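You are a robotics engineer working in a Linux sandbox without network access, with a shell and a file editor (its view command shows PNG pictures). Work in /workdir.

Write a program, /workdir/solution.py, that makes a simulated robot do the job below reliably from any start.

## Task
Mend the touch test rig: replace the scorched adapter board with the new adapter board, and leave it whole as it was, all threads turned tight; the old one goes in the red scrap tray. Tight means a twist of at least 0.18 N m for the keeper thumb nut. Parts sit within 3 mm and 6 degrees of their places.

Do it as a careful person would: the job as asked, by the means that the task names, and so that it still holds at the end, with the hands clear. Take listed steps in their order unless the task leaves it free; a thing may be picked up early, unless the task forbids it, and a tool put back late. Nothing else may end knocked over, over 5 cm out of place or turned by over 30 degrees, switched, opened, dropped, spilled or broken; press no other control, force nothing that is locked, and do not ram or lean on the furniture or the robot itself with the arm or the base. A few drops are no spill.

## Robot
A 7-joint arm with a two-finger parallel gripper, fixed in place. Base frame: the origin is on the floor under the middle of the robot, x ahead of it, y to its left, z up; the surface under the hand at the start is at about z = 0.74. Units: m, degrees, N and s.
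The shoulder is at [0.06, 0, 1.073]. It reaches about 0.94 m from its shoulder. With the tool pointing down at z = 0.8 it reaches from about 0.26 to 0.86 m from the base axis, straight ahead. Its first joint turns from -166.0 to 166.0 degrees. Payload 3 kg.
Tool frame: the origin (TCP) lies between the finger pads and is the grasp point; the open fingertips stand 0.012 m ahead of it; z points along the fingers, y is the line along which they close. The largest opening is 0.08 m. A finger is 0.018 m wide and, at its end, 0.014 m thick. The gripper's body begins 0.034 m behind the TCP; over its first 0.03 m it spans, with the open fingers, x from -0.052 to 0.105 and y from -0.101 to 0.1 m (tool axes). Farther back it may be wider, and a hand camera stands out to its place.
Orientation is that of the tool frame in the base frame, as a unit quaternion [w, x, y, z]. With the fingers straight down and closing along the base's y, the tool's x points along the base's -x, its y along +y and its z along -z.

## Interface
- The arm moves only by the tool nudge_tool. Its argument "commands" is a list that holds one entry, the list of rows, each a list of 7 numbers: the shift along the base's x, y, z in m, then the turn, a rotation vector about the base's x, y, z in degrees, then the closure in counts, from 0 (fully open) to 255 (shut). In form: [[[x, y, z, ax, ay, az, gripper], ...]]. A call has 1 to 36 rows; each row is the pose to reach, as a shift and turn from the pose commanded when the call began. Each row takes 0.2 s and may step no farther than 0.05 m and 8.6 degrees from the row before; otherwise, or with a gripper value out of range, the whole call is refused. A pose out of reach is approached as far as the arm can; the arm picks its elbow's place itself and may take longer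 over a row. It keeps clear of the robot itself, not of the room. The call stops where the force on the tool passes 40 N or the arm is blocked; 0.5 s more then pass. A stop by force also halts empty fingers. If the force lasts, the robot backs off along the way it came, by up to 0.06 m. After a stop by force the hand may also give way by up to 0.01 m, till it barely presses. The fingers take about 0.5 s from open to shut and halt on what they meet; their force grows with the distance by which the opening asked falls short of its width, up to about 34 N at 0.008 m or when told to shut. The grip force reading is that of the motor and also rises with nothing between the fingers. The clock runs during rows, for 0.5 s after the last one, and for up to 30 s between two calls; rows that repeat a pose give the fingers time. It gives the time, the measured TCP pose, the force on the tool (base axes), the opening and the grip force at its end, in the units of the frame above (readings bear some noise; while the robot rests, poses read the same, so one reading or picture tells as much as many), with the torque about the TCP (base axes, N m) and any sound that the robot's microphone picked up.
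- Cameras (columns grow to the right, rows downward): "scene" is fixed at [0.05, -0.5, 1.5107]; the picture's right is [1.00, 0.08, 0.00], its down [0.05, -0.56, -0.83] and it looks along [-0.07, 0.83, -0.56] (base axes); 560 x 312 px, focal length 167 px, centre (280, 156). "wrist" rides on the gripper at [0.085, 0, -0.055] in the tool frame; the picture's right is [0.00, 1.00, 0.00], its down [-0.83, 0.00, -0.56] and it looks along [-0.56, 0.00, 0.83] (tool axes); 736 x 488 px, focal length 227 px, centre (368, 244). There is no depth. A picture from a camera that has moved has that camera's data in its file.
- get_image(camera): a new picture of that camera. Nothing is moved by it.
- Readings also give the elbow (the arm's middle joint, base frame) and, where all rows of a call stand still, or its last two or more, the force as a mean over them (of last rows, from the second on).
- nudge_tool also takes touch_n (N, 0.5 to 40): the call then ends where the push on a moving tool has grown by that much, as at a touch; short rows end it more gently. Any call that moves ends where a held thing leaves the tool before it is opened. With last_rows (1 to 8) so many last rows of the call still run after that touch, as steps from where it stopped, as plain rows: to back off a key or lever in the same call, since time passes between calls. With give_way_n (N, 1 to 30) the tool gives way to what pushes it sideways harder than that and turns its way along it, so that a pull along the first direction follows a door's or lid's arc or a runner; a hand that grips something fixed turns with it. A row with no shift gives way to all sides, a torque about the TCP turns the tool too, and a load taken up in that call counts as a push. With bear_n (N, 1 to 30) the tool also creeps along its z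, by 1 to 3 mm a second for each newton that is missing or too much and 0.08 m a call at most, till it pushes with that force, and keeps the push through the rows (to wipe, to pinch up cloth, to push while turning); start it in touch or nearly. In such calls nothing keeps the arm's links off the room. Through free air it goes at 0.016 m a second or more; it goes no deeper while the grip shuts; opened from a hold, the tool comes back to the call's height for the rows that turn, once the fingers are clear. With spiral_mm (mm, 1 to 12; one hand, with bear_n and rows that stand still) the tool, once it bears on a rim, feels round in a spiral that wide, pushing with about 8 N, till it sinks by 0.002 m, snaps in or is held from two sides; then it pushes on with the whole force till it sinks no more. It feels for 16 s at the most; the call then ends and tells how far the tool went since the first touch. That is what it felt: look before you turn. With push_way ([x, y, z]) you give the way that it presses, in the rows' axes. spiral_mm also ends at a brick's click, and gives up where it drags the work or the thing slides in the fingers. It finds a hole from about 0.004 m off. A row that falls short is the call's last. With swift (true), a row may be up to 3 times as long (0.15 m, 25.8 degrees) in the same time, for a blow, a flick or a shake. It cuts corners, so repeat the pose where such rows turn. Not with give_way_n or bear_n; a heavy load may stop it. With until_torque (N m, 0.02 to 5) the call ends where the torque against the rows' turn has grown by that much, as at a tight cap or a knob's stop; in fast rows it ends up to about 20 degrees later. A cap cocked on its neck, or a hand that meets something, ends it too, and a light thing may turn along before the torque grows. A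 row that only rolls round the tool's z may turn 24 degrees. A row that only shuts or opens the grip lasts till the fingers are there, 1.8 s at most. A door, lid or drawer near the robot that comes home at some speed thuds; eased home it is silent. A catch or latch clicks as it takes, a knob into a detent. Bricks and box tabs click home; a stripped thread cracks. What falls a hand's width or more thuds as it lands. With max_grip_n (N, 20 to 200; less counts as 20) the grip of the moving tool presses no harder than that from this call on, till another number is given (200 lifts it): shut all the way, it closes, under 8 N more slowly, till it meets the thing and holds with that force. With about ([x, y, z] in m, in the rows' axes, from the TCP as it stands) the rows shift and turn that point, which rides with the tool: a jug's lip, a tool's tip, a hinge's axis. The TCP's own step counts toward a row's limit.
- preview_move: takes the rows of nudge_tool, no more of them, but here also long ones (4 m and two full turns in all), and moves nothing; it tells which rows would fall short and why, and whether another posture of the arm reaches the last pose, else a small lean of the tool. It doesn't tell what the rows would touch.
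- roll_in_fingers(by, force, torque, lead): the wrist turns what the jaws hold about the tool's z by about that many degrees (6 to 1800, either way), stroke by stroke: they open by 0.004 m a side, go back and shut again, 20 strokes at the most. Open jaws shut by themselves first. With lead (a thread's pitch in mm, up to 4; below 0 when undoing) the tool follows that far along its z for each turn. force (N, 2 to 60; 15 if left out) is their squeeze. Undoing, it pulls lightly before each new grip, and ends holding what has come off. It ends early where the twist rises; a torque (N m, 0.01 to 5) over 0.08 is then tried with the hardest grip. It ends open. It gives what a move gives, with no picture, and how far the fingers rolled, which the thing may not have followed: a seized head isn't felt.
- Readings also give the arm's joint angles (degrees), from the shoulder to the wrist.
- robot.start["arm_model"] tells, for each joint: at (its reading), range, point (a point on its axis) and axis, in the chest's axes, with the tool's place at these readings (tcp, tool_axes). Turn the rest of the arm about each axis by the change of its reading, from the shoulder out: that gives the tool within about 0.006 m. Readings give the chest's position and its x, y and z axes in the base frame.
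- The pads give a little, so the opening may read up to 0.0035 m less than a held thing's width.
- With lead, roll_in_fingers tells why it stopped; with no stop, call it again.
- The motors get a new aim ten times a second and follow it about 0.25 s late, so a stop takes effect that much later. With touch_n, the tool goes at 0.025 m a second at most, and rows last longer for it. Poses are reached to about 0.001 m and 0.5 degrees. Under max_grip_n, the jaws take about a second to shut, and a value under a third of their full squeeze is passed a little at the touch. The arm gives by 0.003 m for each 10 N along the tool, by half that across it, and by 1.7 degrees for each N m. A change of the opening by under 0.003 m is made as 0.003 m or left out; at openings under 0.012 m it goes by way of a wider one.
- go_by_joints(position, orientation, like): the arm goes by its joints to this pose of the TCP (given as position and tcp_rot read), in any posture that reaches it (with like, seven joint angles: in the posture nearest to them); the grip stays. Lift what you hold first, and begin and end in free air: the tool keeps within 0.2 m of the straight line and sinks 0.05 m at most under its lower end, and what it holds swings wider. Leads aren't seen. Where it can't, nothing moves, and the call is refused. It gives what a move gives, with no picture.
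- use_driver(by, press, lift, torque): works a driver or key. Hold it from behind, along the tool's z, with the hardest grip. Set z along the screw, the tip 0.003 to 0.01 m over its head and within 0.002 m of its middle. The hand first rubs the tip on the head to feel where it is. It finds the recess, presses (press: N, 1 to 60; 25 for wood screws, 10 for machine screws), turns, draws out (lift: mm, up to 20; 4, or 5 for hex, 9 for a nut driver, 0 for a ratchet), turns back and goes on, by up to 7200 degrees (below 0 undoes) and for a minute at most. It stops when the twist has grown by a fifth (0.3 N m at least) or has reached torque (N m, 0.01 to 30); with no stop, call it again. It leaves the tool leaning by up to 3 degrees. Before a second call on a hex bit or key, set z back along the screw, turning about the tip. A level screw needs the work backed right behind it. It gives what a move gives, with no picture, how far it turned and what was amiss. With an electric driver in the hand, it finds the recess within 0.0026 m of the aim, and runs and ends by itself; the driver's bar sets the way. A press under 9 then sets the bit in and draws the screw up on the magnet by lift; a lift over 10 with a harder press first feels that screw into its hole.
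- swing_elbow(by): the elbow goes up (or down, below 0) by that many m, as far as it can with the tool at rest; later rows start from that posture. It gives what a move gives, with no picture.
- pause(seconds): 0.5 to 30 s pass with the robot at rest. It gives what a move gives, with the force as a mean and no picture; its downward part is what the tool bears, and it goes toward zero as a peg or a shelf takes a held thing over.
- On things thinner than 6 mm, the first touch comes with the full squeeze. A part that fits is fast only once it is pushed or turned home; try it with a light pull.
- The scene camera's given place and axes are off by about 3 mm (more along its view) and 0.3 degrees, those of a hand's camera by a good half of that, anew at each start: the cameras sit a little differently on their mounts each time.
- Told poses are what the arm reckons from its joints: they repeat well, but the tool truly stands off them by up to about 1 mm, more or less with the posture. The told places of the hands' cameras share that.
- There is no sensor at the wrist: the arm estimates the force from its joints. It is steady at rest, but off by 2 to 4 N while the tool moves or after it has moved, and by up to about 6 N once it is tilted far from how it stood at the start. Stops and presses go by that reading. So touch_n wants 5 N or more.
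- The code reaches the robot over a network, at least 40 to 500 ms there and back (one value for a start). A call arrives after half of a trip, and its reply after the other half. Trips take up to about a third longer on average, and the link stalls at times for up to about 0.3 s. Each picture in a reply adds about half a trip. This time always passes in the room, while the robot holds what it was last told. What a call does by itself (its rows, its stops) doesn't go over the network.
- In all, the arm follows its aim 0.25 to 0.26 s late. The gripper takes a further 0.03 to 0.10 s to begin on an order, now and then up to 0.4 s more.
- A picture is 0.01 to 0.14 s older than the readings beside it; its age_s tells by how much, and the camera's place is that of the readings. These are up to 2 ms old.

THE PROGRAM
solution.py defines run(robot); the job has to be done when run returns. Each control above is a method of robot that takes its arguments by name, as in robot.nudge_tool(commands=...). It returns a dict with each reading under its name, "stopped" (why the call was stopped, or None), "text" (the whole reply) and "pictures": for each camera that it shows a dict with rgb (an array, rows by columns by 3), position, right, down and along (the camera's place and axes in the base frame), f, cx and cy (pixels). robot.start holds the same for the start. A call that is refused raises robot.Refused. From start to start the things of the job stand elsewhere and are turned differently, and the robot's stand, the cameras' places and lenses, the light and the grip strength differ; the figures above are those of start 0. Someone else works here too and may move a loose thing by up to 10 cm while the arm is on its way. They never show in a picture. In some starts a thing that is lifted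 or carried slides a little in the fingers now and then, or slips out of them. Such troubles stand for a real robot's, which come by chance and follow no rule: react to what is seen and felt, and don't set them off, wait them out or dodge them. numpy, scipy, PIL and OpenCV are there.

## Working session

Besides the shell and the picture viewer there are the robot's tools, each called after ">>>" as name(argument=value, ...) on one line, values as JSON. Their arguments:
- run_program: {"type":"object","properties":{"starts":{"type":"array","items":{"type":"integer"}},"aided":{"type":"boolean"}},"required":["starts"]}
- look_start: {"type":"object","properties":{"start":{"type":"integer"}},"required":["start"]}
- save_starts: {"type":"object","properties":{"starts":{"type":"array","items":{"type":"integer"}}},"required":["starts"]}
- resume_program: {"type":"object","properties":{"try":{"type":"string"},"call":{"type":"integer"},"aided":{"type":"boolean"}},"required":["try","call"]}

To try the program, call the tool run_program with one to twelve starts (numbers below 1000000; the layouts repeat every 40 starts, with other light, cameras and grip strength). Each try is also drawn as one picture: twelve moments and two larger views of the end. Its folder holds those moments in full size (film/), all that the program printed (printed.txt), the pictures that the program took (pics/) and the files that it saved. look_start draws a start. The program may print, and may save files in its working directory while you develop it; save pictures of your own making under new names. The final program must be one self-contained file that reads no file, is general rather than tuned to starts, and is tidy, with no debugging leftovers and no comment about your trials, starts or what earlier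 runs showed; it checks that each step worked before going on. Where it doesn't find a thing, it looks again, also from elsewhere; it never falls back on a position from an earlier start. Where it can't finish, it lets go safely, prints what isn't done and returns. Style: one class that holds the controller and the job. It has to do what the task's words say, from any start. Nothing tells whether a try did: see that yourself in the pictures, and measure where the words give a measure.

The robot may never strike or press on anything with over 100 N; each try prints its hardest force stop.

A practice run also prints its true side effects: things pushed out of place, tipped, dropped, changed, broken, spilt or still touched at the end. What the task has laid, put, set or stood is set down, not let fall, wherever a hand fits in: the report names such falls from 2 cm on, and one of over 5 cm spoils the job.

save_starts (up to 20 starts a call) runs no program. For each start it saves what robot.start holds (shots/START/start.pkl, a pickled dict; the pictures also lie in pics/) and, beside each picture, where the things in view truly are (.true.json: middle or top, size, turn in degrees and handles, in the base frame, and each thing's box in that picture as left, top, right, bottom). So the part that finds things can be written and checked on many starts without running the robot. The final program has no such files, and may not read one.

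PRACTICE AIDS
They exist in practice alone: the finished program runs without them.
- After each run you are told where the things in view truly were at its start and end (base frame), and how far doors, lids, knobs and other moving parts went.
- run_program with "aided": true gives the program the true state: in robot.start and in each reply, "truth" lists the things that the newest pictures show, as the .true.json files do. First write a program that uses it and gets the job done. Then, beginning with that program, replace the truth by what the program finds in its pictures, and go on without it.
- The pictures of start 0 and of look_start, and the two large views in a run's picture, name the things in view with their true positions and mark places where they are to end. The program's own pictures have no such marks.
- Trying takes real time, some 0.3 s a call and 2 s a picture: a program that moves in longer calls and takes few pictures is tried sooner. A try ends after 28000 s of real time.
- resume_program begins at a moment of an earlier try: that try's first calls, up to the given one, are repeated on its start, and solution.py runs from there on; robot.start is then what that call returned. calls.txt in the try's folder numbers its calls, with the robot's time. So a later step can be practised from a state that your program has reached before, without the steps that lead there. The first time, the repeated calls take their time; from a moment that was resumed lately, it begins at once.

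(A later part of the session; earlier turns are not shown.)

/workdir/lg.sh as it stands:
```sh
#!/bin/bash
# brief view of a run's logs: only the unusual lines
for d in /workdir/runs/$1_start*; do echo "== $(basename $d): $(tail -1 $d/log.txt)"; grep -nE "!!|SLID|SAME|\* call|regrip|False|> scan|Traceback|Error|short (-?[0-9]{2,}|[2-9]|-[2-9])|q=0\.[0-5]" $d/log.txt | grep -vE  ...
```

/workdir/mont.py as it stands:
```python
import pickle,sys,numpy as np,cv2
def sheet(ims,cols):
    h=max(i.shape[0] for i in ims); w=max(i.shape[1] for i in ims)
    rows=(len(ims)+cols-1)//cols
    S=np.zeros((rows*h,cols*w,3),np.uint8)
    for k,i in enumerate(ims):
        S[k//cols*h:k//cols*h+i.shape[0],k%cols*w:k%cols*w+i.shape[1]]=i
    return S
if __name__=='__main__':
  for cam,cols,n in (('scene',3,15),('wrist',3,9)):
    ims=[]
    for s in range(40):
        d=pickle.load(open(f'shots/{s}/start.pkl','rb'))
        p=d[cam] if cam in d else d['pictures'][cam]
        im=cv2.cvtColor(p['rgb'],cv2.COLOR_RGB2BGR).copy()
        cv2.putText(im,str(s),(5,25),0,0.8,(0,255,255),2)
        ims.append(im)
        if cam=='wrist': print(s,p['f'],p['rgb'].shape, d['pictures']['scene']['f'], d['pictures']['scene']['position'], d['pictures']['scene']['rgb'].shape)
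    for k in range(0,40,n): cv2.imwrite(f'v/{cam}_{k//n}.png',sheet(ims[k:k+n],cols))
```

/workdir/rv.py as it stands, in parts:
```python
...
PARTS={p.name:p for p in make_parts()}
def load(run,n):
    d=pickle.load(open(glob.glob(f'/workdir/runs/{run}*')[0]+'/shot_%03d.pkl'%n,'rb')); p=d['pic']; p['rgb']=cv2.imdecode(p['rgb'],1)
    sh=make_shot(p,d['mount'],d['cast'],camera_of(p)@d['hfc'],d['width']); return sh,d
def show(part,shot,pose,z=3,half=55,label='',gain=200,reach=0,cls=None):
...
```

>>> run_program(starts=[16,24,22,17,39,1,4,33], aided=true)

```text
start 16: the program ran to its end; ended at 236 s after 134 calls; force stops 0; side effects: none; picture: runs/019_start16/film.png
truly, at the start (base frame, m): new adapter board middle [0.283, 0.815, 0.749], turned 22.0 degrees; keeper bar middle [0.426, 0.584, 0.786], turned -45.0 degrees; keeper thumb nut middle [0.426, 0.583, 0.798], turned -45.0 degrees; clear guard middle [0.409, 0.6, 0.802], turned -45.0 degrees; scorched adapter board middle [0.395, 0.614, 0.785], turned -45.0 degrees; red scrap tray top [0.604, 0.392, 0.744], turned -45.0 degrees
truly, at the end (base frame, m): new adapter board middle [0.283, 0.815, 0.749], turned 22.0 degrees; keeper bar middle [0.204, 0.594, 0.744], turned -136.0 degrees; keeper thumb nut middle [0.387, 0.527, 0.783], turned 146.0 degrees; clear guard middle [0.303, 0.495, 0.765], turned -45.0 degrees; scorched adapter board middle [0.61, 0.386, 0.753], turned -46.0 degrees; red scrap tray top [0.604, 0.392, 0.744], turned -45.0 degrees
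Giving up: there is no way to take the new board as it lies. Not done: put the new board in; put the keeper bar back; turn the thumb nut on tight; snap the guard back on.

start 24: the program ran to its end; ended at 244 s after 135 calls; force stops 0; side effects: none; picture: runs/019_start24/film.png
truly, at the start (base frame, m): new adapter board middle [0.822, 0.356, 0.749], turned 125.0 degrees; keeper bar middle [0.764, 0.112, 0.786], turned -90.0 degrees; keeper thumb nut middle [0.764, 0.111, 0.798], turned -90.0 degrees; clear guard middle [0.764, 0.135, 0.802], turned -90.0 degrees; scorched adapter board middle [0.764, 0.155, 0.785], turned -90.0 degrees; red scrap tray top [0.754, -0.15, 0.744], turned -90.0 degrees
truly, at the end (base frame, m): new adapter board middle [0.822, 0.356, 0.749], turned 125.0 degrees; keeper bar middle [0.614, 0.274, 0.744], turned 180.0 degrees; keeper thumb nut middle [0.698, 0.099, 0.783], turned 97.0 degrees; clear guard middle [0.614, 0.135, 0.765], turned -90.0 degrees; scorched adapter board middle [0.757, -0.154, 0.753], turned -91.0 degrees; red scrap tray top [0.754, -0.15, 0.744], turned -90.0 degrees
Giving up: there is no way to take the new board as it lies. Not done: put the new board in; put the keeper bar back; turn the thumb nut on tight; snap the guard back on.

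start 22: the program ran to its end; ended at 374 s after 191 calls; force stops 0; side effects: none; picture: runs/019_start22/film.png
truly, at the start (base frame, m): new adapter board middle [0.824, 0.255, 0.749], turned 82.0 degrees; keeper bar middle [0.764, 0.012, 0.786], turned -90.0 degrees; clear guard middle [0.764, 0.035, 0.802], turned -90.0 degrees; scorched adapter board middle [0.764, 0.055, 0.785], turned -90.0 degrees; red scrap tray top [0.754, -0.25, 0.744], turned -90.0 degrees
truly, at the end (base frame, m): new adapter board middle [0.824, 0.255, 0.749], turned 82.0 degrees; keeper bar middle [0.615, 0.175, 0.744], turned -180.0 degrees; keeper thumb nut middle [0.696, -0.001, 0.783], turned 126.0 degrees; clear guard middle [0.615, 0.035, 0.765], turned -90.0 degrees; scorched adapter board middle [0.754, -0.259, 0.753], turned -91.0 degrees; red scrap tray top [0.754, -0.25, 0.744], turned -90.0 degrees; test rig leaflet middle [0.992, 0.134, 0.873], turned -88.0 degrees
Trying again: the new board isn't where it was.
Trying again: the new board isn't where it was.
Trying again: the new board isn't where it was.
Trying again: the new board isn't where it was.
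Trying again: the new board isn't where it was.
Trying again: the new board isn't where it was.
Trying again: the new board isn't where it was.
Trying again: the new board isn't where it was.
Trying again: the new board isn't where it was.
Trying again: the new board isn't where it was.
Giving up: it went wrong too often. Not done: put the new board in; put the keeper bar back; turn the thumb nut on tight; snap the guard back on.

start 17: the program ran to its end; ended at 495 s after 272 calls; force stops 0; side effects: none; picture: runs/019_start17/film.png
truly, at the start (base frame, m): new adapter board middle [0.687, -0.253, 0.749], turned 85.0 degrees; keeper bar middle [0.549, -0.461, 0.786], turned -135.0 degrees; keeper thumb nut middle [0.548, -0.462, 0.798], turned -135.0 degrees; clear guard middle [0.565, -0.445, 0.802], turned -135.0 degrees; scorched adapter board middle [0.579, -0.43, 0.785], turned -135.0 degrees; red scrap tray top [0.357, -0.639, 0.744], turned -135.0 degrees; red scrap tray middle [0.357, -0.639, 0.752], turned -135.0 degrees
truly, at the end (base frame, m): new adapter board middle [0.58, -0.43, 0.785], turned -135.0 degrees; keeper bar middle [0.548, -0.461, 0.786], turned -135.0 degrees; keeper thumb nut middle [0.548, -0.462, 0.798], turned -30.0 degrees; clear guard middle [0.565, -0.445, 0.802], turned -135.0 degrees; scorched adapter board middle [0.353, -0.644, 0.753], turned -136.0 degrees; red scrap tray top [0.357, -0.639, 0.744], turned -135.0 degrees; red scrap tray middle [0.357, -0.639, 0.752], turned -135.0 degrees; test rig leaflet middle [0.813, -0.527, 0.873], turned -137.0 degrees
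Trying again: the new board has to be taken anew.
The rig is mended.

start 39: the program ran to its end; ended at 581 s after 282 calls; force stops 0; side effects: none; picture: runs/019_start39/film.png
truly, at the start (base frame, m): new adapter board middle [0.702, 0.333, 0.749], turned 153.0 degrees; keeper bar middle [0.664, 0.062, 0.786], turned -90.0 degrees; keeper thumb nut middle [0.664, 0.061, 0.798], turned -90.0 degrees; clear guard middle [0.664, 0.085, 0.802], turned -90.0 degrees; scorched adapter board middle [0.664, 0.105, 0.785], turned -90.0 degrees; red scrap tray top [0.654, -0.2, 0.744], turned -90.0 degrees; red scrap tray middle [0.654, -0.2, 0.752], turned -90.0 degrees
truly, at the end (base frame, m): new adapter board middle [0.664, 0.105, 0.785], turned -90.0 degrees; keeper bar middle [0.665, 0.062, 0.786], turned -90.0 degrees; keeper thumb nut middle [0.664, 0.061, 0.798], turned 13.0 degrees; clear guard middle [0.664, 0.085, 0.802], turned -90.0 degrees; scorched adapter board middle [0.655, -0.207, 0.753], turned -91.0 degrees; red scrap tray top [0.654, -0.2, 0.744], turned -90.0 degrees; test rig leaflet middle [0.925, 0.058, 0.873], turned -86.0 degrees; red scrap tray middle [0.654, -0.2, 0.752], turned -90.0 degrees
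Trying again: the new board has to be taken anew.
The rig is mended.

start 1: the program ran to its end; ended at 539 s after 285 calls; force stops 0; side effects: none; picture: runs/019_start1/film.png
truly, at the start (base frame, m): new adapter board middle [0.216, 0.839, 0.749], turned 69.0 degrees; keeper bar middle [0.461, 0.548, 0.786], turned -45.0 degrees; keeper thumb nut middle [0.462, 0.548, 0.798], turned -45.0 degrees; clear guard middle [0.445, 0.565, 0.802], turned -45.0 degrees; scorched adapter board middle [0.431, 0.579, 0.785], turned -45.0 degrees; red scrap tray top [0.639, 0.356, 0.744], turned -45.0 degrees
truly, at the end (base frame, m): new adapter board middle [0.431, 0.579, 0.785], turned -45.0 degrees; keeper bar middle [0.462, 0.548, 0.786], turned -45.0 degrees; keeper thumb nut middle [0.462, 0.548, 0.798], turned 71.0 degrees; clear guard middle [0.445, 0.565, 0.802], turned -45.0 degrees; scorched adapter board middle [0.644, 0.353, 0.753], turned -46.0 degrees; red scrap tray top [0.639, 0.356, 0.744], turned -45.0 degrees; red scrap tray middle [0.639, 0.356, 0.752], turned -45.0 degrees; test rig leaflet middle [0.578, 0.735, 0.873], turned -57.0 degrees
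Trying again: the new board has to be taken anew.
The rig is mended.

start 4: the program ran to its end; ended at 589 s after 296 calls; force stops 0; side effects: none; picture: runs/019_start4/film.png
truly, at the start (base frame, m): new adapter board middle [0.248, 0.824, 0.749], turned -97.0 degrees; keeper bar middle [0.532, 0.548, 0.786], turned -45.0 degrees; keeper thumb nut middle [0.533, 0.548, 0.798], turned -45.0 degrees; clear guard middle [0.516, 0.565, 0.802], turned -45.0 degrees; scorched adapter board middle [0.501, 0.579, 0.785], turned -45.0 degrees; red scrap tray top [0.71, 0.356, 0.744], turned -45.0 degrees
truly, at the end (base frame, m): new adapter board middle [0.501, 0.579, 0.785], turned -45.0 degrees; keeper bar middle [0.533, 0.548, 0.786], turned -45.0 degrees; keeper thumb nut middle [0.533, 0.548, 0.798], turned 63.0 degrees; clear guard middle [0.516, 0.565, 0.802], turned -45.0 degrees; scorched adapter board middle [0.717, 0.351, 0.753], turned -46.0 degrees; red scrap tray top [0.71, 0.356, 0.744], turned -45.0 degrees; red scrap tray middle [0.71, 0.356, 0.752], turned -45.0 degrees; test rig leaflet middle [0.623, 0.784, 0.873], turned -31.0 degrees
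Trying again: the new board has to be taken anew.
Trying again: the new board slipped out of the fingers.
Trying again: the new board has to be taken anew.
The rig is mended.

start 33: the program ran to its end; ended at 527 s after 301 calls; force stops 0; side effects: none; picture: runs/019_start33/film.png
truly, at the start (base frame, m): new adapter board middle [0.223, 0.803, 0.749], turned -119.0 degrees; keeper bar middle [0.532, 0.548, 0.786], turned -45.0 degrees; keeper thumb nut middle [0.533, 0.548, 0.798], turned -45.0 degrees; clear guard middle [0.516, 0.565, 0.802], turned -45.0 degrees; scorched adapter board middle [0.501, 0.579, 0.785], turned -45.0 degrees; red scrap tray top [0.71, 0.356, 0.744], turned -45.0 degrees
truly, at the end (base frame, m): new adapter board middle [0.502, 0.579, 0.785], turned -45.0 degrees; keeper bar middle [0.532, 0.549, 0.786], turned -45.0 degrees; keeper thumb nut middle [0.533, 0.548, 0.798], turned 66.0 degrees; clear guard middle [0.516, 0.565, 0.802], turned -45.0 degrees; scorched adapter board middle [0.716, 0.351, 0.753], turned -46.0 degrees; red scrap tray top [0.71, 0.356, 0.744], turned -45.0 degrees; red scrap tray middle [0.71, 0.356, 0.752], turned -45.0 degrees
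Trying again: the new board has to be taken anew.
Trying again: the new board doesn't sit in its place.
The rig is mended.
```

```bash
cd /workdir; ./lg.sh 019 130 9; grep -h "twist" runs/019*/log.txt | tr -d ' \n' | sed 's/twist/ /g'; echo; grep find_leaflet runs/019_start{16,22,24}/log.txt; sed -n '/> take_off keeper bar/,/> discard/p' runs/019_start16/log.txt | cut -c1-120;  sed -n '/> install new/,$p' runs/019_start22/log.txt | head -14 | cut -c1-120
```

```text
== 019_start1: end t=539 real=334 calls=285
82:  > regrip  t=268
90:    !! regrip InterruptedError('the new board has to be taken anew')
132:    nut_is_tight False (0.4 -24.1 34.4 y33.4 t0.4)
== 019_start16: end t=236 real=153 calls=134
49:    see_hold (-0.0 0.0 -2.3 r[ 0.  0. -0.]) SLID
76:  !! plan_grip RuntimeError('there is no way to take the new board as it lies')
== 019_start17: end t=495 real=329 calls=272
82:  > regrip  t=256
90:    !! regrip InterruptedError('the new board has to be taken anew')
== 019_start22: end t=374 real=227 calls=191
79:  confirm new board False (59.3 219.9 -35.8 y172.4 t0.0)
80:  !! pick InterruptedError("the new board isn't where it was")
92:  confirm new board False (59.4 220.0 -36.1 y172.3 t0.0)
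93:  !! pick InterruptedError("the new board isn't where it was")
105:  confirm new board False (59.5 220.0 -35.9 y172.3 t0.0)
106:  !! pick InterruptedError("the new board isn't where it was")
118:  confirm new board False (59.4 219.9 -36.0 y172.2 t0.0)
119:  !! pick InterruptedError("the new board isn't where it was")
131:  confirm new board False (59.5 220.0 -36.0 y172.3 t0.0)
== 019_start24: end t=244 real=166 calls=135
76:  !! plan_grip RuntimeError('there is no way to take the new board as it lies')
== 019_start33: end t=527 real=335 calls=301
82:  > regrip  t=249
90:    !! regrip InterruptedError('the new board has to be taken anew')
105:  !! install InterruptedError("the new board doesn't sit in its place")
== 019_start39: end t=580 real=367 calls=282
82:  > regrip  t=290
90:    !! regrip InterruptedError('the new board has to be taken anew')
== 019_start4: end t=589 real=387 calls=296
82:  > regrip  t=281
90:    !! regrip InterruptedError('the new board has to be taken anew')
98:  * call 154 [] stopped in row 10: the held thing left the tool; the commanded pose is now the measured one
99:  !! install InterruptedError('the new board slipped out of the fingers')
113:  > regrip  t=335
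121:    !! regrip InterruptedError('the new board has to be taken anew')
 0.02 -0.01 0.44 0.35 0.37 0.46 0.17 0.27 0.53 0.24 0.56 0.55 -0.01 0.01 0.00 -0.02 0.01 0.00 0.06 -0.04 -0.06 0.35 0.38
runs/019_start16/log.txt:find_leaflet [245. 245. 175. 175. 180. 185. 190. 245.]
runs/019_start22/log.txt:find_leaflet [245. 245. 140. 135. 135. 130. 130. 245.]
runs/019_start24/log.txt:find_leaflet [235. 130. 135. 140. 145. 230. 245. 245.]
> take_off keeper bar t=178
  plan_grip (0.0 0.0 14.0 r[ 0.  0. 90.]) 0.033
  [pic 12] 
    q=0.85
  confirm keeper bar True (-0.2 -23.5 6.0 y-0.1 t0.0)
  feel short -0.1 off [-0.2 -0. ]
  held (-0.0 -0.2 14.0 r[ 0.1 -0.1 90. ]) 0.0193
  > park  t=189
    [pic 13]  bar(-150, 140, -14, -91, 1)
    see_hold (-0.0 0.0 -2.3 r[ 0.  0. -0.]) SLID
    feel short 0.1 off [-0.3  0.3]
    [pic 14]  bar(-150, 140, -32, -91, 0)
      q=0.90
    confirm keeper bar True (-149.9 140.2 -36.0 y-91.1 t0.0)
> discard  t=199
> install new board t=246
  [pic 18] 
  sight new board True (59.2 219.9 -36.0 y172.4 t0.0)
  [pic 19] 
  sight new board True (59.6 220.2 -36.0 y172.4 t0.0)
    q=0.75
    q=0.75
  survey new board None (59.3 219.9 -35.8 y172.4 t0.0)
  plan_grip (0.0 18.0 27.9 r[ -2.4  10.2 -89.4]) 0.045
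  [pic 20] 
    q=0.61
  confirm new board False (59.3 219.9 -35.8 y172.4 t0.0)
  !! pick InterruptedError("the new board isn't where it was")
> install new board t=259
```

```bash
cd /workdir; python - <<'E'
exec(open('/workdir/rv.py').read())
ims=[]
for run,n in (('019_start22',18),('019_start22',20),('019_start24',19),('019_start16',19)):
    sh,d=load(run,n); ims.append(show(PARTS['new board'],sh,d['poses']['new board'],2,95,run+' %d'%n))
cv2.imwrite('/workdir/v/a.png',np.hstack(ims))
E
sed -n '/> install new/,$p' runs/019_start33/log.txt | sed -n '18,50p' | cut -c1-120;  sed -n '/> install new/,$p' runs/019_start4/log.txt | sed -n '24,46p' | cut -c1-120
```

```text
      see_hold (0.0 0.0 -1.1 r[ 0.  0. -0.]) 
      feel short -0.4 off [ 0.2 -0.8]
      [pic 22]  new(-110, 381, -27, 16, 0)
        q=0.71
      confirm new board True (-109.7 380.7 -36.0 y16.2 t0.0)
    !! regrip InterruptedError('the new board has to be taken anew')
> install new board t=261
  plan_grip (0.0 18.0 21.0 r[0. 0. 0.]) 0.027
  [pic 23] 
    q=0.82
  confirm new board True (-109.1 380.7 -36.0 y16.1 t0.0)
  feel short 0.2 off [-0.1 -0.7]
  held (-0.1 18.0 21.2 r[ 0.  -0.1  0. ]) 0.0133
  [pic 24]  new(-1, 20, 23, 0, 0)
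  see_hold (0.0 0.0 -0.8 r[0. 0. 0.]) 
  feel short -0.9 off [ 0.2 -0.3]
  press False (0.2 37.8 21.0 y0.3 t0.3)
  [pic 25]  new(-1, 20, 9, 0, 0)
    q=0.77
  confirm new board True (-1.8 20.5 0.0 y0.4 t0.0)
  !! install InterruptedError("the new board doesn't sit in its place")
> install new board t=290
  [pic 26] 
  sight new board True (-0.7 20.3 0.0 y0.3 t0.0)
  [pic 27] 
  sight new board True (-0.4 20.4 0.0 y0.3 t0.0)
    q=0.87
    q=0.87
  survey new board None (-0.7 20.4 0.3 y0.2 t0.0)
  plan_grip (0.0 18.0 21.0 r[0. 0. 0.]) 0.027
  [pic 28] 
    q=0.83
  confirm new board True (-1.2 20.3 0.3 y0.5 t0.0)
> install new board t=294
  plan_grip (0.0 18.0 21.0 r[0. 0. 0.]) 0.027
  [pic 23] 
    q=0.76
  confirm new board True (-110.3 380.5 -36.0 y-142.0 t0.0)
  feel short -0.5 off [-0.1 -0.3]
  held (-0.1 18.0 20.6 r[0.  0.2 0. ]) 0.013
  * call 154 [] stopped in row 10: the held thing left the tool; the commanded pose is now the measured one
  !! install InterruptedError('the new board slipped out of the fingers')
> install new board t=310
  [pic 24]  new(-76, 346, -20, -177, 17)
  sight new board True (-76.0 343.3 -28.7 y-177.0 t17.1)
  [pic 25] 
  sight new board True (-75.8 342.7 -28.6 y-177.1 t17.1)
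    q=0.87
  survey new board None (-75.8 343.4 -29.5 y-177.1 t16.8)
  plan_grip (10.0 18.0 21.0 r[0. 0. 0.]) 0.027
  [pic 26] 
    q=0.87
  confirm new board True (-75.8 343.2 -29.5 y-177.1 t16.8)
  feel short 0.5 off [-0.3 -0.3]
  held (9.9 18.0 20.9 r[0.  0.4 0. ]) 0.013
  > regrip  t=335
```

View /workdir/v/a.png

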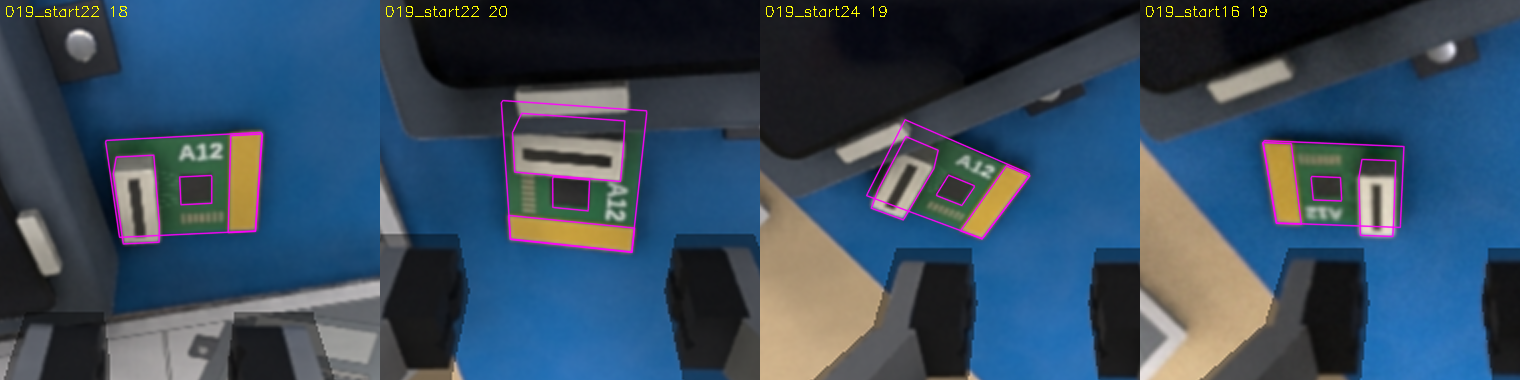

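```bash
cd /workdir && cat src/0_head.py src/a_geometry.py src/b_models.py
```

```text
"""Mend the touch test rig: swap the scorched adapter board for the new one and close the rig up again.

Poses are 4x4 matrices in the base frame. The hand's frame is the tool's frame turned over, so that its z points up
when the fingers point down. A part's frame lies in the middle of its foot and, when the part is in its place, has the
rig's axes: x away from the robot, y to the left, z up. The rig's own frame lies on its top, in the middle of the rim.
"""
from itertools import product
from types import SimpleNamespace

import cv2
import numpy as np
from numpy.linalg import inv, norm
from scipy.spatial.transform import Rotation


# ---------------------------------------------------------------- geometry

def frame(position=(0, 0, 0), yaw=0.0, pitch=0.0, roll=0.0):
    """A 4x4 pose from a place and turns (degrees) about z, then the new y, then the new x."""
    pose = np.eye(4)
    pose[:3, :3] = Rotation.from_euler("ZYX", [yaw, pitch, roll], degrees=True).as_matrix()
    pose[:3, 3] = position
    return pose


def twist(change):
    """A small motion as a pose: a shift in mm and a rotation vector in degrees."""
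    pose = np.eye(4)
    pose[:3, :3] = Rotation.from_rotvec(change[3:6], degrees=True).as_matrix()
    pose[:3, 3] = np.asarray(change[:3]) / 1000
    return pose


def apply(pose, points):
    return np.asarray(points, float) @ pose[:3, :3].T + pose[:3, 3]


def shifted(pose, dx=0.0, dy=0.0, dz=0.0):
    """The pose moved along the base's axes."""
    return frame((dx, dy, dz)) @ pose


def yaw_of(pose):
    """The heading of a pose, taken from its y axis, which a tool and a part have in common."""
    return np.degrees(np.arctan2(-pose[0, 1], pose[1, 1]))


def tilt_of(pose):
    return np.degrees(np.arccos(np.clip(pose[2, 2], -1, 1)))


def gap(a, b):
    """The distance (m) and the angle (degrees) between two poses."""
    turn = Rotation.from_matrix(a[:3, :3].T @ b[:3, :3]).magnitude()
    return norm(a[:3, 3] - b[:3, 3]), np.degrees(turn)


def wrap(angle, period=360.0):
    return (angle + period / 2) % period - period / 2


def box(x0, x1, y0, y1, z0, z1):
    """The corners of a box whose bounds are given in mm."""
    return np.array([(x, y, z) for x in (x0, x1) for y in (y0, y1) for z in (z0, z1)]) / 1000


def disc(x, y, radius, z0, z1):
    """The corners of an upright cylinder whose measures are given in mm."""
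    angles = np.linspace(0, 2 * np.pi, 24, endpoint=False)
    return np.array([(x + radius * np.cos(a), y + radius * np.sin(a), z) for a in angles for z in (z0, z1)]) / 1000


# ---------------------------------------------------------------- what the things look like

def make_part(name, colours, solids, bulk, grips=(), seat=None, period=360):
    """A thing to be found. It is told by its `colours`; `solids` are the convex pieces that show, `bulk` the boxes it
    fills, `grips` the ways to hold it, the plainest first, `seat` its place in the rig, `period` its symmetry."""
    return SimpleNamespace(name=name, colours=colours, solids=solids, bulk=bulk, grips=grips, period=period,
                           seat=None if seat is None else frame(seat), pose=None, quality=1.0, steady=False)


def make_grip(place, yaw, width, cost, slack=0.0):
    """A way to hold a part: the hand's pose in its frame, the width held, and how far the hand may shift along it."""
    return SimpleNamespace(pose=frame(np.array(place) / 1000, yaw), width=width / 1000, cost=cost, slack=slack / 1000)


def make_board(name, marks, connector):
    solids = [("green", box(-22, 22, -28, 28, 4.4, 6)), ("yellow", box(-22.1, 22.1, -28.1, -16.9, 5.9, 6.1)), marks,
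              (connector, box(-15.8, 15.8, 11.1, 24.9, 6, 17.7))]
    grips = [make_grip((0, 18, 21), *way) for way in ((0, 14, 0, 10), (180, 14, 20, 10), (90, 32, 30, 5), (-90, 32, 30, 5))]
    return make_part(name, ("green", "yellow"), solids, [box(-22, 22, -28, 28, 0, 7), box(-16, 16, 11, 25, 0, 18)],
                     grips, (0, 0.02, 0))


def make_parts():
    guard = make_part("guard", ("black",), [("black", box(-6, 6, -17.55, 17.55, 37.4, 51))],
                      [box(-29, 29, -54, 54, 0, 37), box(-7, 7, -18, 18, 0, 51)],
                      [make_grip((0, 0, 51), 0, 36, 0), make_grip((0, 0, 51), 180, 36, 20)], (0, 0, 0), 180)
    nut = make_part("thumb nut", ("yellow",), [("yellow", disc(0, 0, 13, 3.9, 14.4)), ("plain", disc(0, 0, 3.15, 15, 15.1))],
                    [box(-13, 13, -13, 13, 0, 15)],
                    [make_grip((0, 0, 14.5), wrap(yaw), 26, abs(wrap(yaw)) / 100) for yaw in range(0, 360, 30)],
                    (0, -0.024, 0.015), 0)
    holes = [("plain", disc(0, -0.6, 3.75, 8.9, 9)), ("plain", disc(0, -18.6, 3.2, 8.9, 9))]
    bar = make_part("keeper bar", ("red",), [("red", box(-9.95, 9.95, -24.45, 24.45, 0.2, 9))] + holes,
                    [box(-10, 10, -24.5, 24.5, 0, 9)],
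                    [make_grip((0, 0, 14), *way) for way in ((90, 20, 0, 12), (-90, 20, 20, 12), (0, 49, 40), (180, 49, 50))],
                    (0, -0.0235, 0.006))
    old = make_board("scorched board", ("plain", disc(0, -5, 15, 6.2, 6.4)), "brown")
    new = make_board("new board", ("plain", box(-6, 6, -10, 2, 6.2, 7.4)), "pale")
    tray = make_part("scrap tray", ("red",), [("red", np.vstack([disc(x, y, 12, 0, 25) for x in (-33, 33) for y in (-43, 43)]))],
                     [box(-45, 45, -55, 55, 0, 25)], period=180)
    return guard, nut, bar, old, new, tray


def finger_shapes(width):
    """The two fingers at this opening as convex pieces in the hand's frame."""
    half = 500 * width
    pad = box(-9, 9, half, half + 15, -12, 15)
    link = np.vstack([box(-9, 9, half + 6, half + 15, 6, 6), box(-10, 10, half + 8, half + 26.5, 22, 36)])
    return [piece * (1, side, 1) for piece in (pad, link) for side in (1, -1)]


def spread_over(corners, spacing):
    """Points all over the underside of a box, and its corners."""
    low, high = corners.min(0), corners.max(0)
    xs, ys = (np.linspace(low[k], high[k], 2 + int((high[k] - low[k]) / spacing)) for k in (0, 1))
    return np.vstack([corners, [(x, y, low[2]) for x in xs for y in ys]])


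TABLE = 0.74
RIG_TOP = TABLE + 0.036
LABEL = make_part("label", ("white",), [("white", box(-20.2, 20.2, -55.25, 55.25, 0.3, 0.4))], [], seat=(-0.06625, 0, 0),
                  period=180)
HOUSING = box(-95, 93, -65, 183, -36, 0)
FIXTURES = [HOUSING,
            box(-12, 12, -78, 198, -36, -29),       # feet
            box(-84, 84, 86, 183, 0, 11),           # phone
            box(60, 85, -50, 50, 0, 5),             # lamps
            box(-35, 35, -60, 60, 0, 7),            # rim
            box(-3, 3, -27, -21, 0, 28),            # stud
            box(-3, 3, -44, -38, 0, 15),            # pin
            box(-76, -44, 285, 329, -36, -23.5)]    # stand for new boards
LEAFLET_SLOPE = 1.4
PALM = spread_over(box(-105, 52, -101, 101, 31, 64), 0.008)
TURN_OVER = np.diag([-1.0, 1.0, -1.0, 1.0])
PITCH, THREAD = 0.001, 0.006
NUT_OPEN = 0.037
STROKE = (-70, 100)
FLAT = (4, 4, 0, 0, 0, 6)
TILTED = (6, 6, 6, 12, 12, 8)
SUNK = (0, 0.2, 3, 0, 0, 0)
TURNED = (3, 0.2, 3, 0.3, 8, 0.3)
GOOD_FIT = 0.55
TIGHT = 0.25
```

```bash
cd /workdir && cat src/c_vision.py
```

```text
# ---------------------------------------------------------------- vision

def ramp(value, low, high):
    return np.clip((value - low) / (high - low), 0, 1)


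def camera_of(picture):
    pose = frame(picture["position"])
    pose[:3, :3] = Rotation.from_matrix(np.column_stack([picture[axis] for axis in ("right", "down", "along")])).as_matrix()
    return pose


def make_shot(picture, mount, cast, hand=None, width=0.0):
    """A picture with its camera's corrected pose, colour maps and the pixels that the hand leaves free."""
    told = camera_of(picture)
    image = cv2.GaussianBlur(np.asarray(picture["rgb"], np.float32), (0, 0), 0.7) / np.float32(cast)
    mat = (image[..., 2] > 2.2 * image[..., 0]) & (image[..., 2] > 60)
    image /= np.median(image[mat][:, 2]) / 0.83 if mat.sum() > 3000 else 165.0
    r, g, b = cv2.split(image + 0.01)
    high, low = np.maximum(np.maximum(r, g), b), np.minimum(np.minimum(r, g), b)
    colours = {
        "blue": ramp(b / r, 1.7, 2.2) * ramp(b / g, 1.15, 1.3) * ramp(b, 0.12, 0.2),
        "green": ramp(g / r, 1.2, 1.45) * ramp(g / b, 1.05, 1.25) * ramp(g, 0.1, 0.16),
        "yellow": ramp(b / g, 0.78, 0.55) * ramp(g / r, 0.58, 0.7) * ramp(g / r, 1.15, 1.0) * ramp(r, 0.25, 0.4),
        "red": ramp(g / r, 0.72, 0.54) * ramp(b / g, 0.35, 0.5) * ramp(r, 0.1, 0.18),
        "brown": ramp(g / r, 0.95, 0.88) * ramp(g / r, 0.55, 0.65) * ramp(r, 0.85, 0.7) * ramp(b / g, 0.45, 0.55),
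        "white": ramp(low / high, 0.68, 0.78) * ramp(low, 0.48, 0.62),
        "pale": ramp(low / high, 0.6, 0.75) * ramp(low, 0.2, 0.5),
        "black": ramp(high, 0.36, 0.26) * ramp(low / high, 0.5, 0.65),
    }
    colours["plain"] = 1 - np.maximum(np.maximum(colours["green"], colours["yellow"]), colours["red"] * ramp(r, 0.25, 0.45))
    shot = SimpleNamespace(image=image, colours=colours, told=told, camera=told @ mount, hand=hand, f=picture["f"],
                           centre=np.array([picture["cx"], picture["cy"]]) - 0.5, free=np.ones(r.shape, np.uint8))
    if hand is not None:
        for solid in finger_shapes(width + 0.001) + [box(-20, 50, -100, 100, 34, 40)]:
            fill(shot.free, project(shot, apply(inv(shot.camera) @ hand, solid)), 0)
        shot.free = cv2.erode(shot.free, np.ones((3, 3), np.uint8))
    return shot


def project(shot, points):
    """Pixels of points that are given in the camera's frame."""
    return shot.centre + shot.f * points[..., :2] / np.maximum(points[..., 2:], 0.005)


def on_level(shot, pixels, height):
    """Where the rays through these pixels meet a level plane; NaN where they don't."""
    flat = (np.asarray(pixels, float) - shot.centre) / shot.f
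    rays = np.concatenate([flat, np.ones_like(flat[..., :1])], -1) @ shot.camera[:3, :3].T
    down = np.where(rays[..., 2:] < -0.05, rays[..., 2:], np.nan)
    return shot.camera[:3, 3] + rays * (height - shot.camera[2, 3]) / down


def sample(image, pixels):
    pixels = np.asarray(pixels, np.float32)
    return cv2.remap(image, pixels[..., 0], pixels[..., 1], cv2.INTER_LINEAR)


def fill(image, pixels, value):
    hull = cv2.convexHull(np.clip(np.round(pixels * 16), -1e5, 1e5).astype(np.int32))
    cv2.fillConvexPoly(image, hull, value, cv2.LINE_8, 4)


def render(part, shot, view):
    """Which solid of the part each pixel shows (0 for none), with the part's pose in the camera's frame."""
    eye = inv(view)[2, 3]
    drawn = np.zeros(shot.free.shape, np.uint8)
    order = sorted(range(len(part.solids)), key=lambda i: np.sign(eye) * part.solids[i][1][:, 2].mean())
    for i in order:
        fill(drawn, project(shot, apply(view, part.solids[i][1])), i + 1)
    return drawn


def agreement(part, shot, pose):
    """How well the part, drawn at this pose, covers its colours in the picture: from 0 to 1."""
    view = inv(shot.camera) @ pose
    drawn = render(part, shot, view)
    left, top, wide, high = cv2.boundingRect(drawn)
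    if wide == 0 or view[2, 3] < 0.03:
        return 0.0
    margin = 2 + max(wide, high) // 8
    window = np.s_[max(top - margin, 0):top + high + margin, max(left - margin, 0):left + wide + margin]
    drawn, free = drawn[window], shot.free[window] > 0
    if (free & (drawn > 0)).sum() < 0.3 * (drawn > 0).sum():
        return 0.0
    names = np.array([""] + [colour for colour, _ in part.solids])
    common = either = 0.0
    for colour in set(names[1:]):
        model, seen = (names == colour)[drawn] & free, shot.colours[colour][window] * free
        if colour not in part.colours:
            seen = seen * model
        common += seen[model].sum()
        either += model.sum() + seen[~model].sum()
    return common / max(either, 1.0)


def find_edges(part, shot, view, reach):
    """Match points on the outlines of the part's solids with colour edges at most `reach` pixels off."""
    drawn = render(part, shot, view)
    steps = np.arange(-reach - 2, reach + 2.1, 0.5)
    found, sought = [], 0
    for number, (colour, corners) in enumerate(part.solids, 1):
        pixels = project(shot, apply(view, corners))
        hull = cv2.convexHull(pixels.astype(np.float32), returnPoints=False).ravel()
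        points, normals = [], []
        for i, j in zip(hull, np.roll(hull, -1)):
            along = pixels[j] - pixels[i]
            count = int(np.clip(np.round(norm(along) / 2), 1, 40))
            share = (np.arange(count) + 0.5) / count
            share = share[1:-1] if count > 4 else share
            points += [corners[i] + s * (corners[j] - corners[i]) for s in share]
            normals += [np.array([along[1], -along[0]]) / max(norm(along), 1e-9)] * len(share)
        points, normals = np.array(points), np.array(normals)
        lines = project(shot, apply(view, points))[:, None] + steps[:, None] * normals[:, None]
        middle = len(steps) // 2
        shown = (sample(drawn, np.round(lines[:, [middle - 3]]))[:, 0] == number) \
            & (sample(shot.free, np.round(lines[:, middle - 4:middle + 5])).min(1) > 0)
        sought += shown.sum()
        profile, inside = sample(shot.image, lines), sample(shot.colours[colour], lines)
        slope = norm(profile[:, 2:] - profile[:, :-2], axis=2)[:, 2:-2]
        peak = (slope[:, 1:-1] >= slope[:, :-2]) & (slope[:, 1:-1] > slope[:, 2:])
        score = peak * np.sqrt(slope[:, 1:-1]) * (inside[:, :-8] - inside[:, 8:])
        score /= 1 + (steps[4:-4] / reach) ** 2
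        for k in np.flatnonzero(shown & (score.max(1) > 0.04)):
            best = score[k].argmax()
            before, top, after = slope[k, best:best + 3]
            offset = 0.25 * (before - after) / (before - 2 * top + after)
            found.append([*points[k], *normals[k], normals[k] @ lines[k, best + 4] + offset])
    return np.array(found).reshape(-1, 6), sought


def align(part, shots, view_of, spread, reaches=(8, 5, 3, 2)):
    """Fit parameters so that the part's outlines meet the pictures' edges.

    view_of(parameters, shot) is the part's pose in the camera's frame; spread holds how far each parameter
    may be from zero. Gives the parameters and the share of the outlines that was met.
    """
    spread = np.array(spread, float)
    loose = spread > 0

    def expand(values):
        parameters = np.zeros(len(spread))
        parameters[loose] = values
        return parameters

    def misses(values):
        return np.concatenate([
            (project(shot, apply(view_of(expand(values), shot), edges[:, :3])) * edges[:, 3:5]).sum(1) - edges[:, 5]
            for shot, (edges, _) in zip(shots, matches)])

    def residuals(values):
        return np.concatenate([weights * misses(values), values / spread[loose]])

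    values = np.zeros(loose.sum())
    for reach in reaches:
        matches = [find_edges(part, shot, view_of(expand(values), shot), reach) for shot in shots]
        if sum(len(edges) for edges, _ in matches) < 12:
            return expand(values), 0.0
        for _ in range(4):
            weights = 1 / np.sqrt(1 + (4 * misses(values) / reach) ** 2)
            now = residuals(values)
            slopes = np.column_stack([(residuals(values + 0.01 * unit) - now) / 0.01 for unit in np.eye(len(values))])
            values = values - np.linalg.lstsq(slopes, now, rcond=None)[0]
    return expand(values), (np.abs(misses(values)) < 1).sum() / max(sum(count for _, count in matches), 1)


def refine(part, shots, pose, spread):
    """The pose near this one that fits the pictures best, and how well it does: from 0 to 1."""
    change, met = align(part, shots, lambda change, shot: inv(shot.camera) @ pose @ twist(change), spread)
    pose = pose @ twist(change)
    return pose, np.sqrt(met * min(agreement(part, shot, pose) for shot in shots))


def blobs(shot, colours):
    """The middle and the area of each patch of these colours."""
    mask = (sum(shot.colours[colour] for colour in colours) * shot.free > 0.5).astype(np.uint8)
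    mask = cv2.morphologyEx(mask, cv2.MORPH_CLOSE, np.ones((3, 3), np.uint8))
    _, _, stats, middles = cv2.connectedComponentsWithStats(mask)
    return [(middle, area) for middle, area in zip(middles[1:], stats[1:, cv2.CC_STAT_AREA]) if area >= 30]


def guesses(part, shot, levels, allowed):
    """Poses at which the part, standing on one of these levels, would make one of the picture's colour patches."""
    keys = np.array([False] + [colour in part.colours for colour, _ in part.solids])
    heart = part.solids[0][1].mean(0)
    for (middle, area), level in product(blobs(shot, part.colours), levels):
        place = on_level(shot, middle, level + heart[2])
        if np.isnan(place).any() or not allowed(place, level):
            continue
        for yaw in range(0, max(part.period, 1), 15):
            pose = frame(place, yaw) @ frame(-heart)
            drawn = cv2.moments((keys[render(part, shot, inv(shot.camera) @ pose)] * shot.free), True)
            if 0.45 * drawn["m00"] < area < 2.2 * drawn["m00"]:
                centre = np.array([drawn["m10"], drawn["m01"]]) / drawn["m00"]
                pose = shifted(pose, *np.nan_to_num(place - on_level(shot, centre, place[2])))
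                yield agreement(part, shot, pose), pose


def search(part, shot, levels, allowed, spreads):
    """The part's best pose anywhere in the picture, and how well it fits."""
    best = sorted(guesses(part, shot, levels, allowed), key=lambda guess: -guess[0])[:4]
    fits = [refine(part, [shot], pose, spread) for (_, pose), spread in product(best, spreads)]
    return max(fits, key=lambda fit: fit[1], default=(None, 0.0))
```

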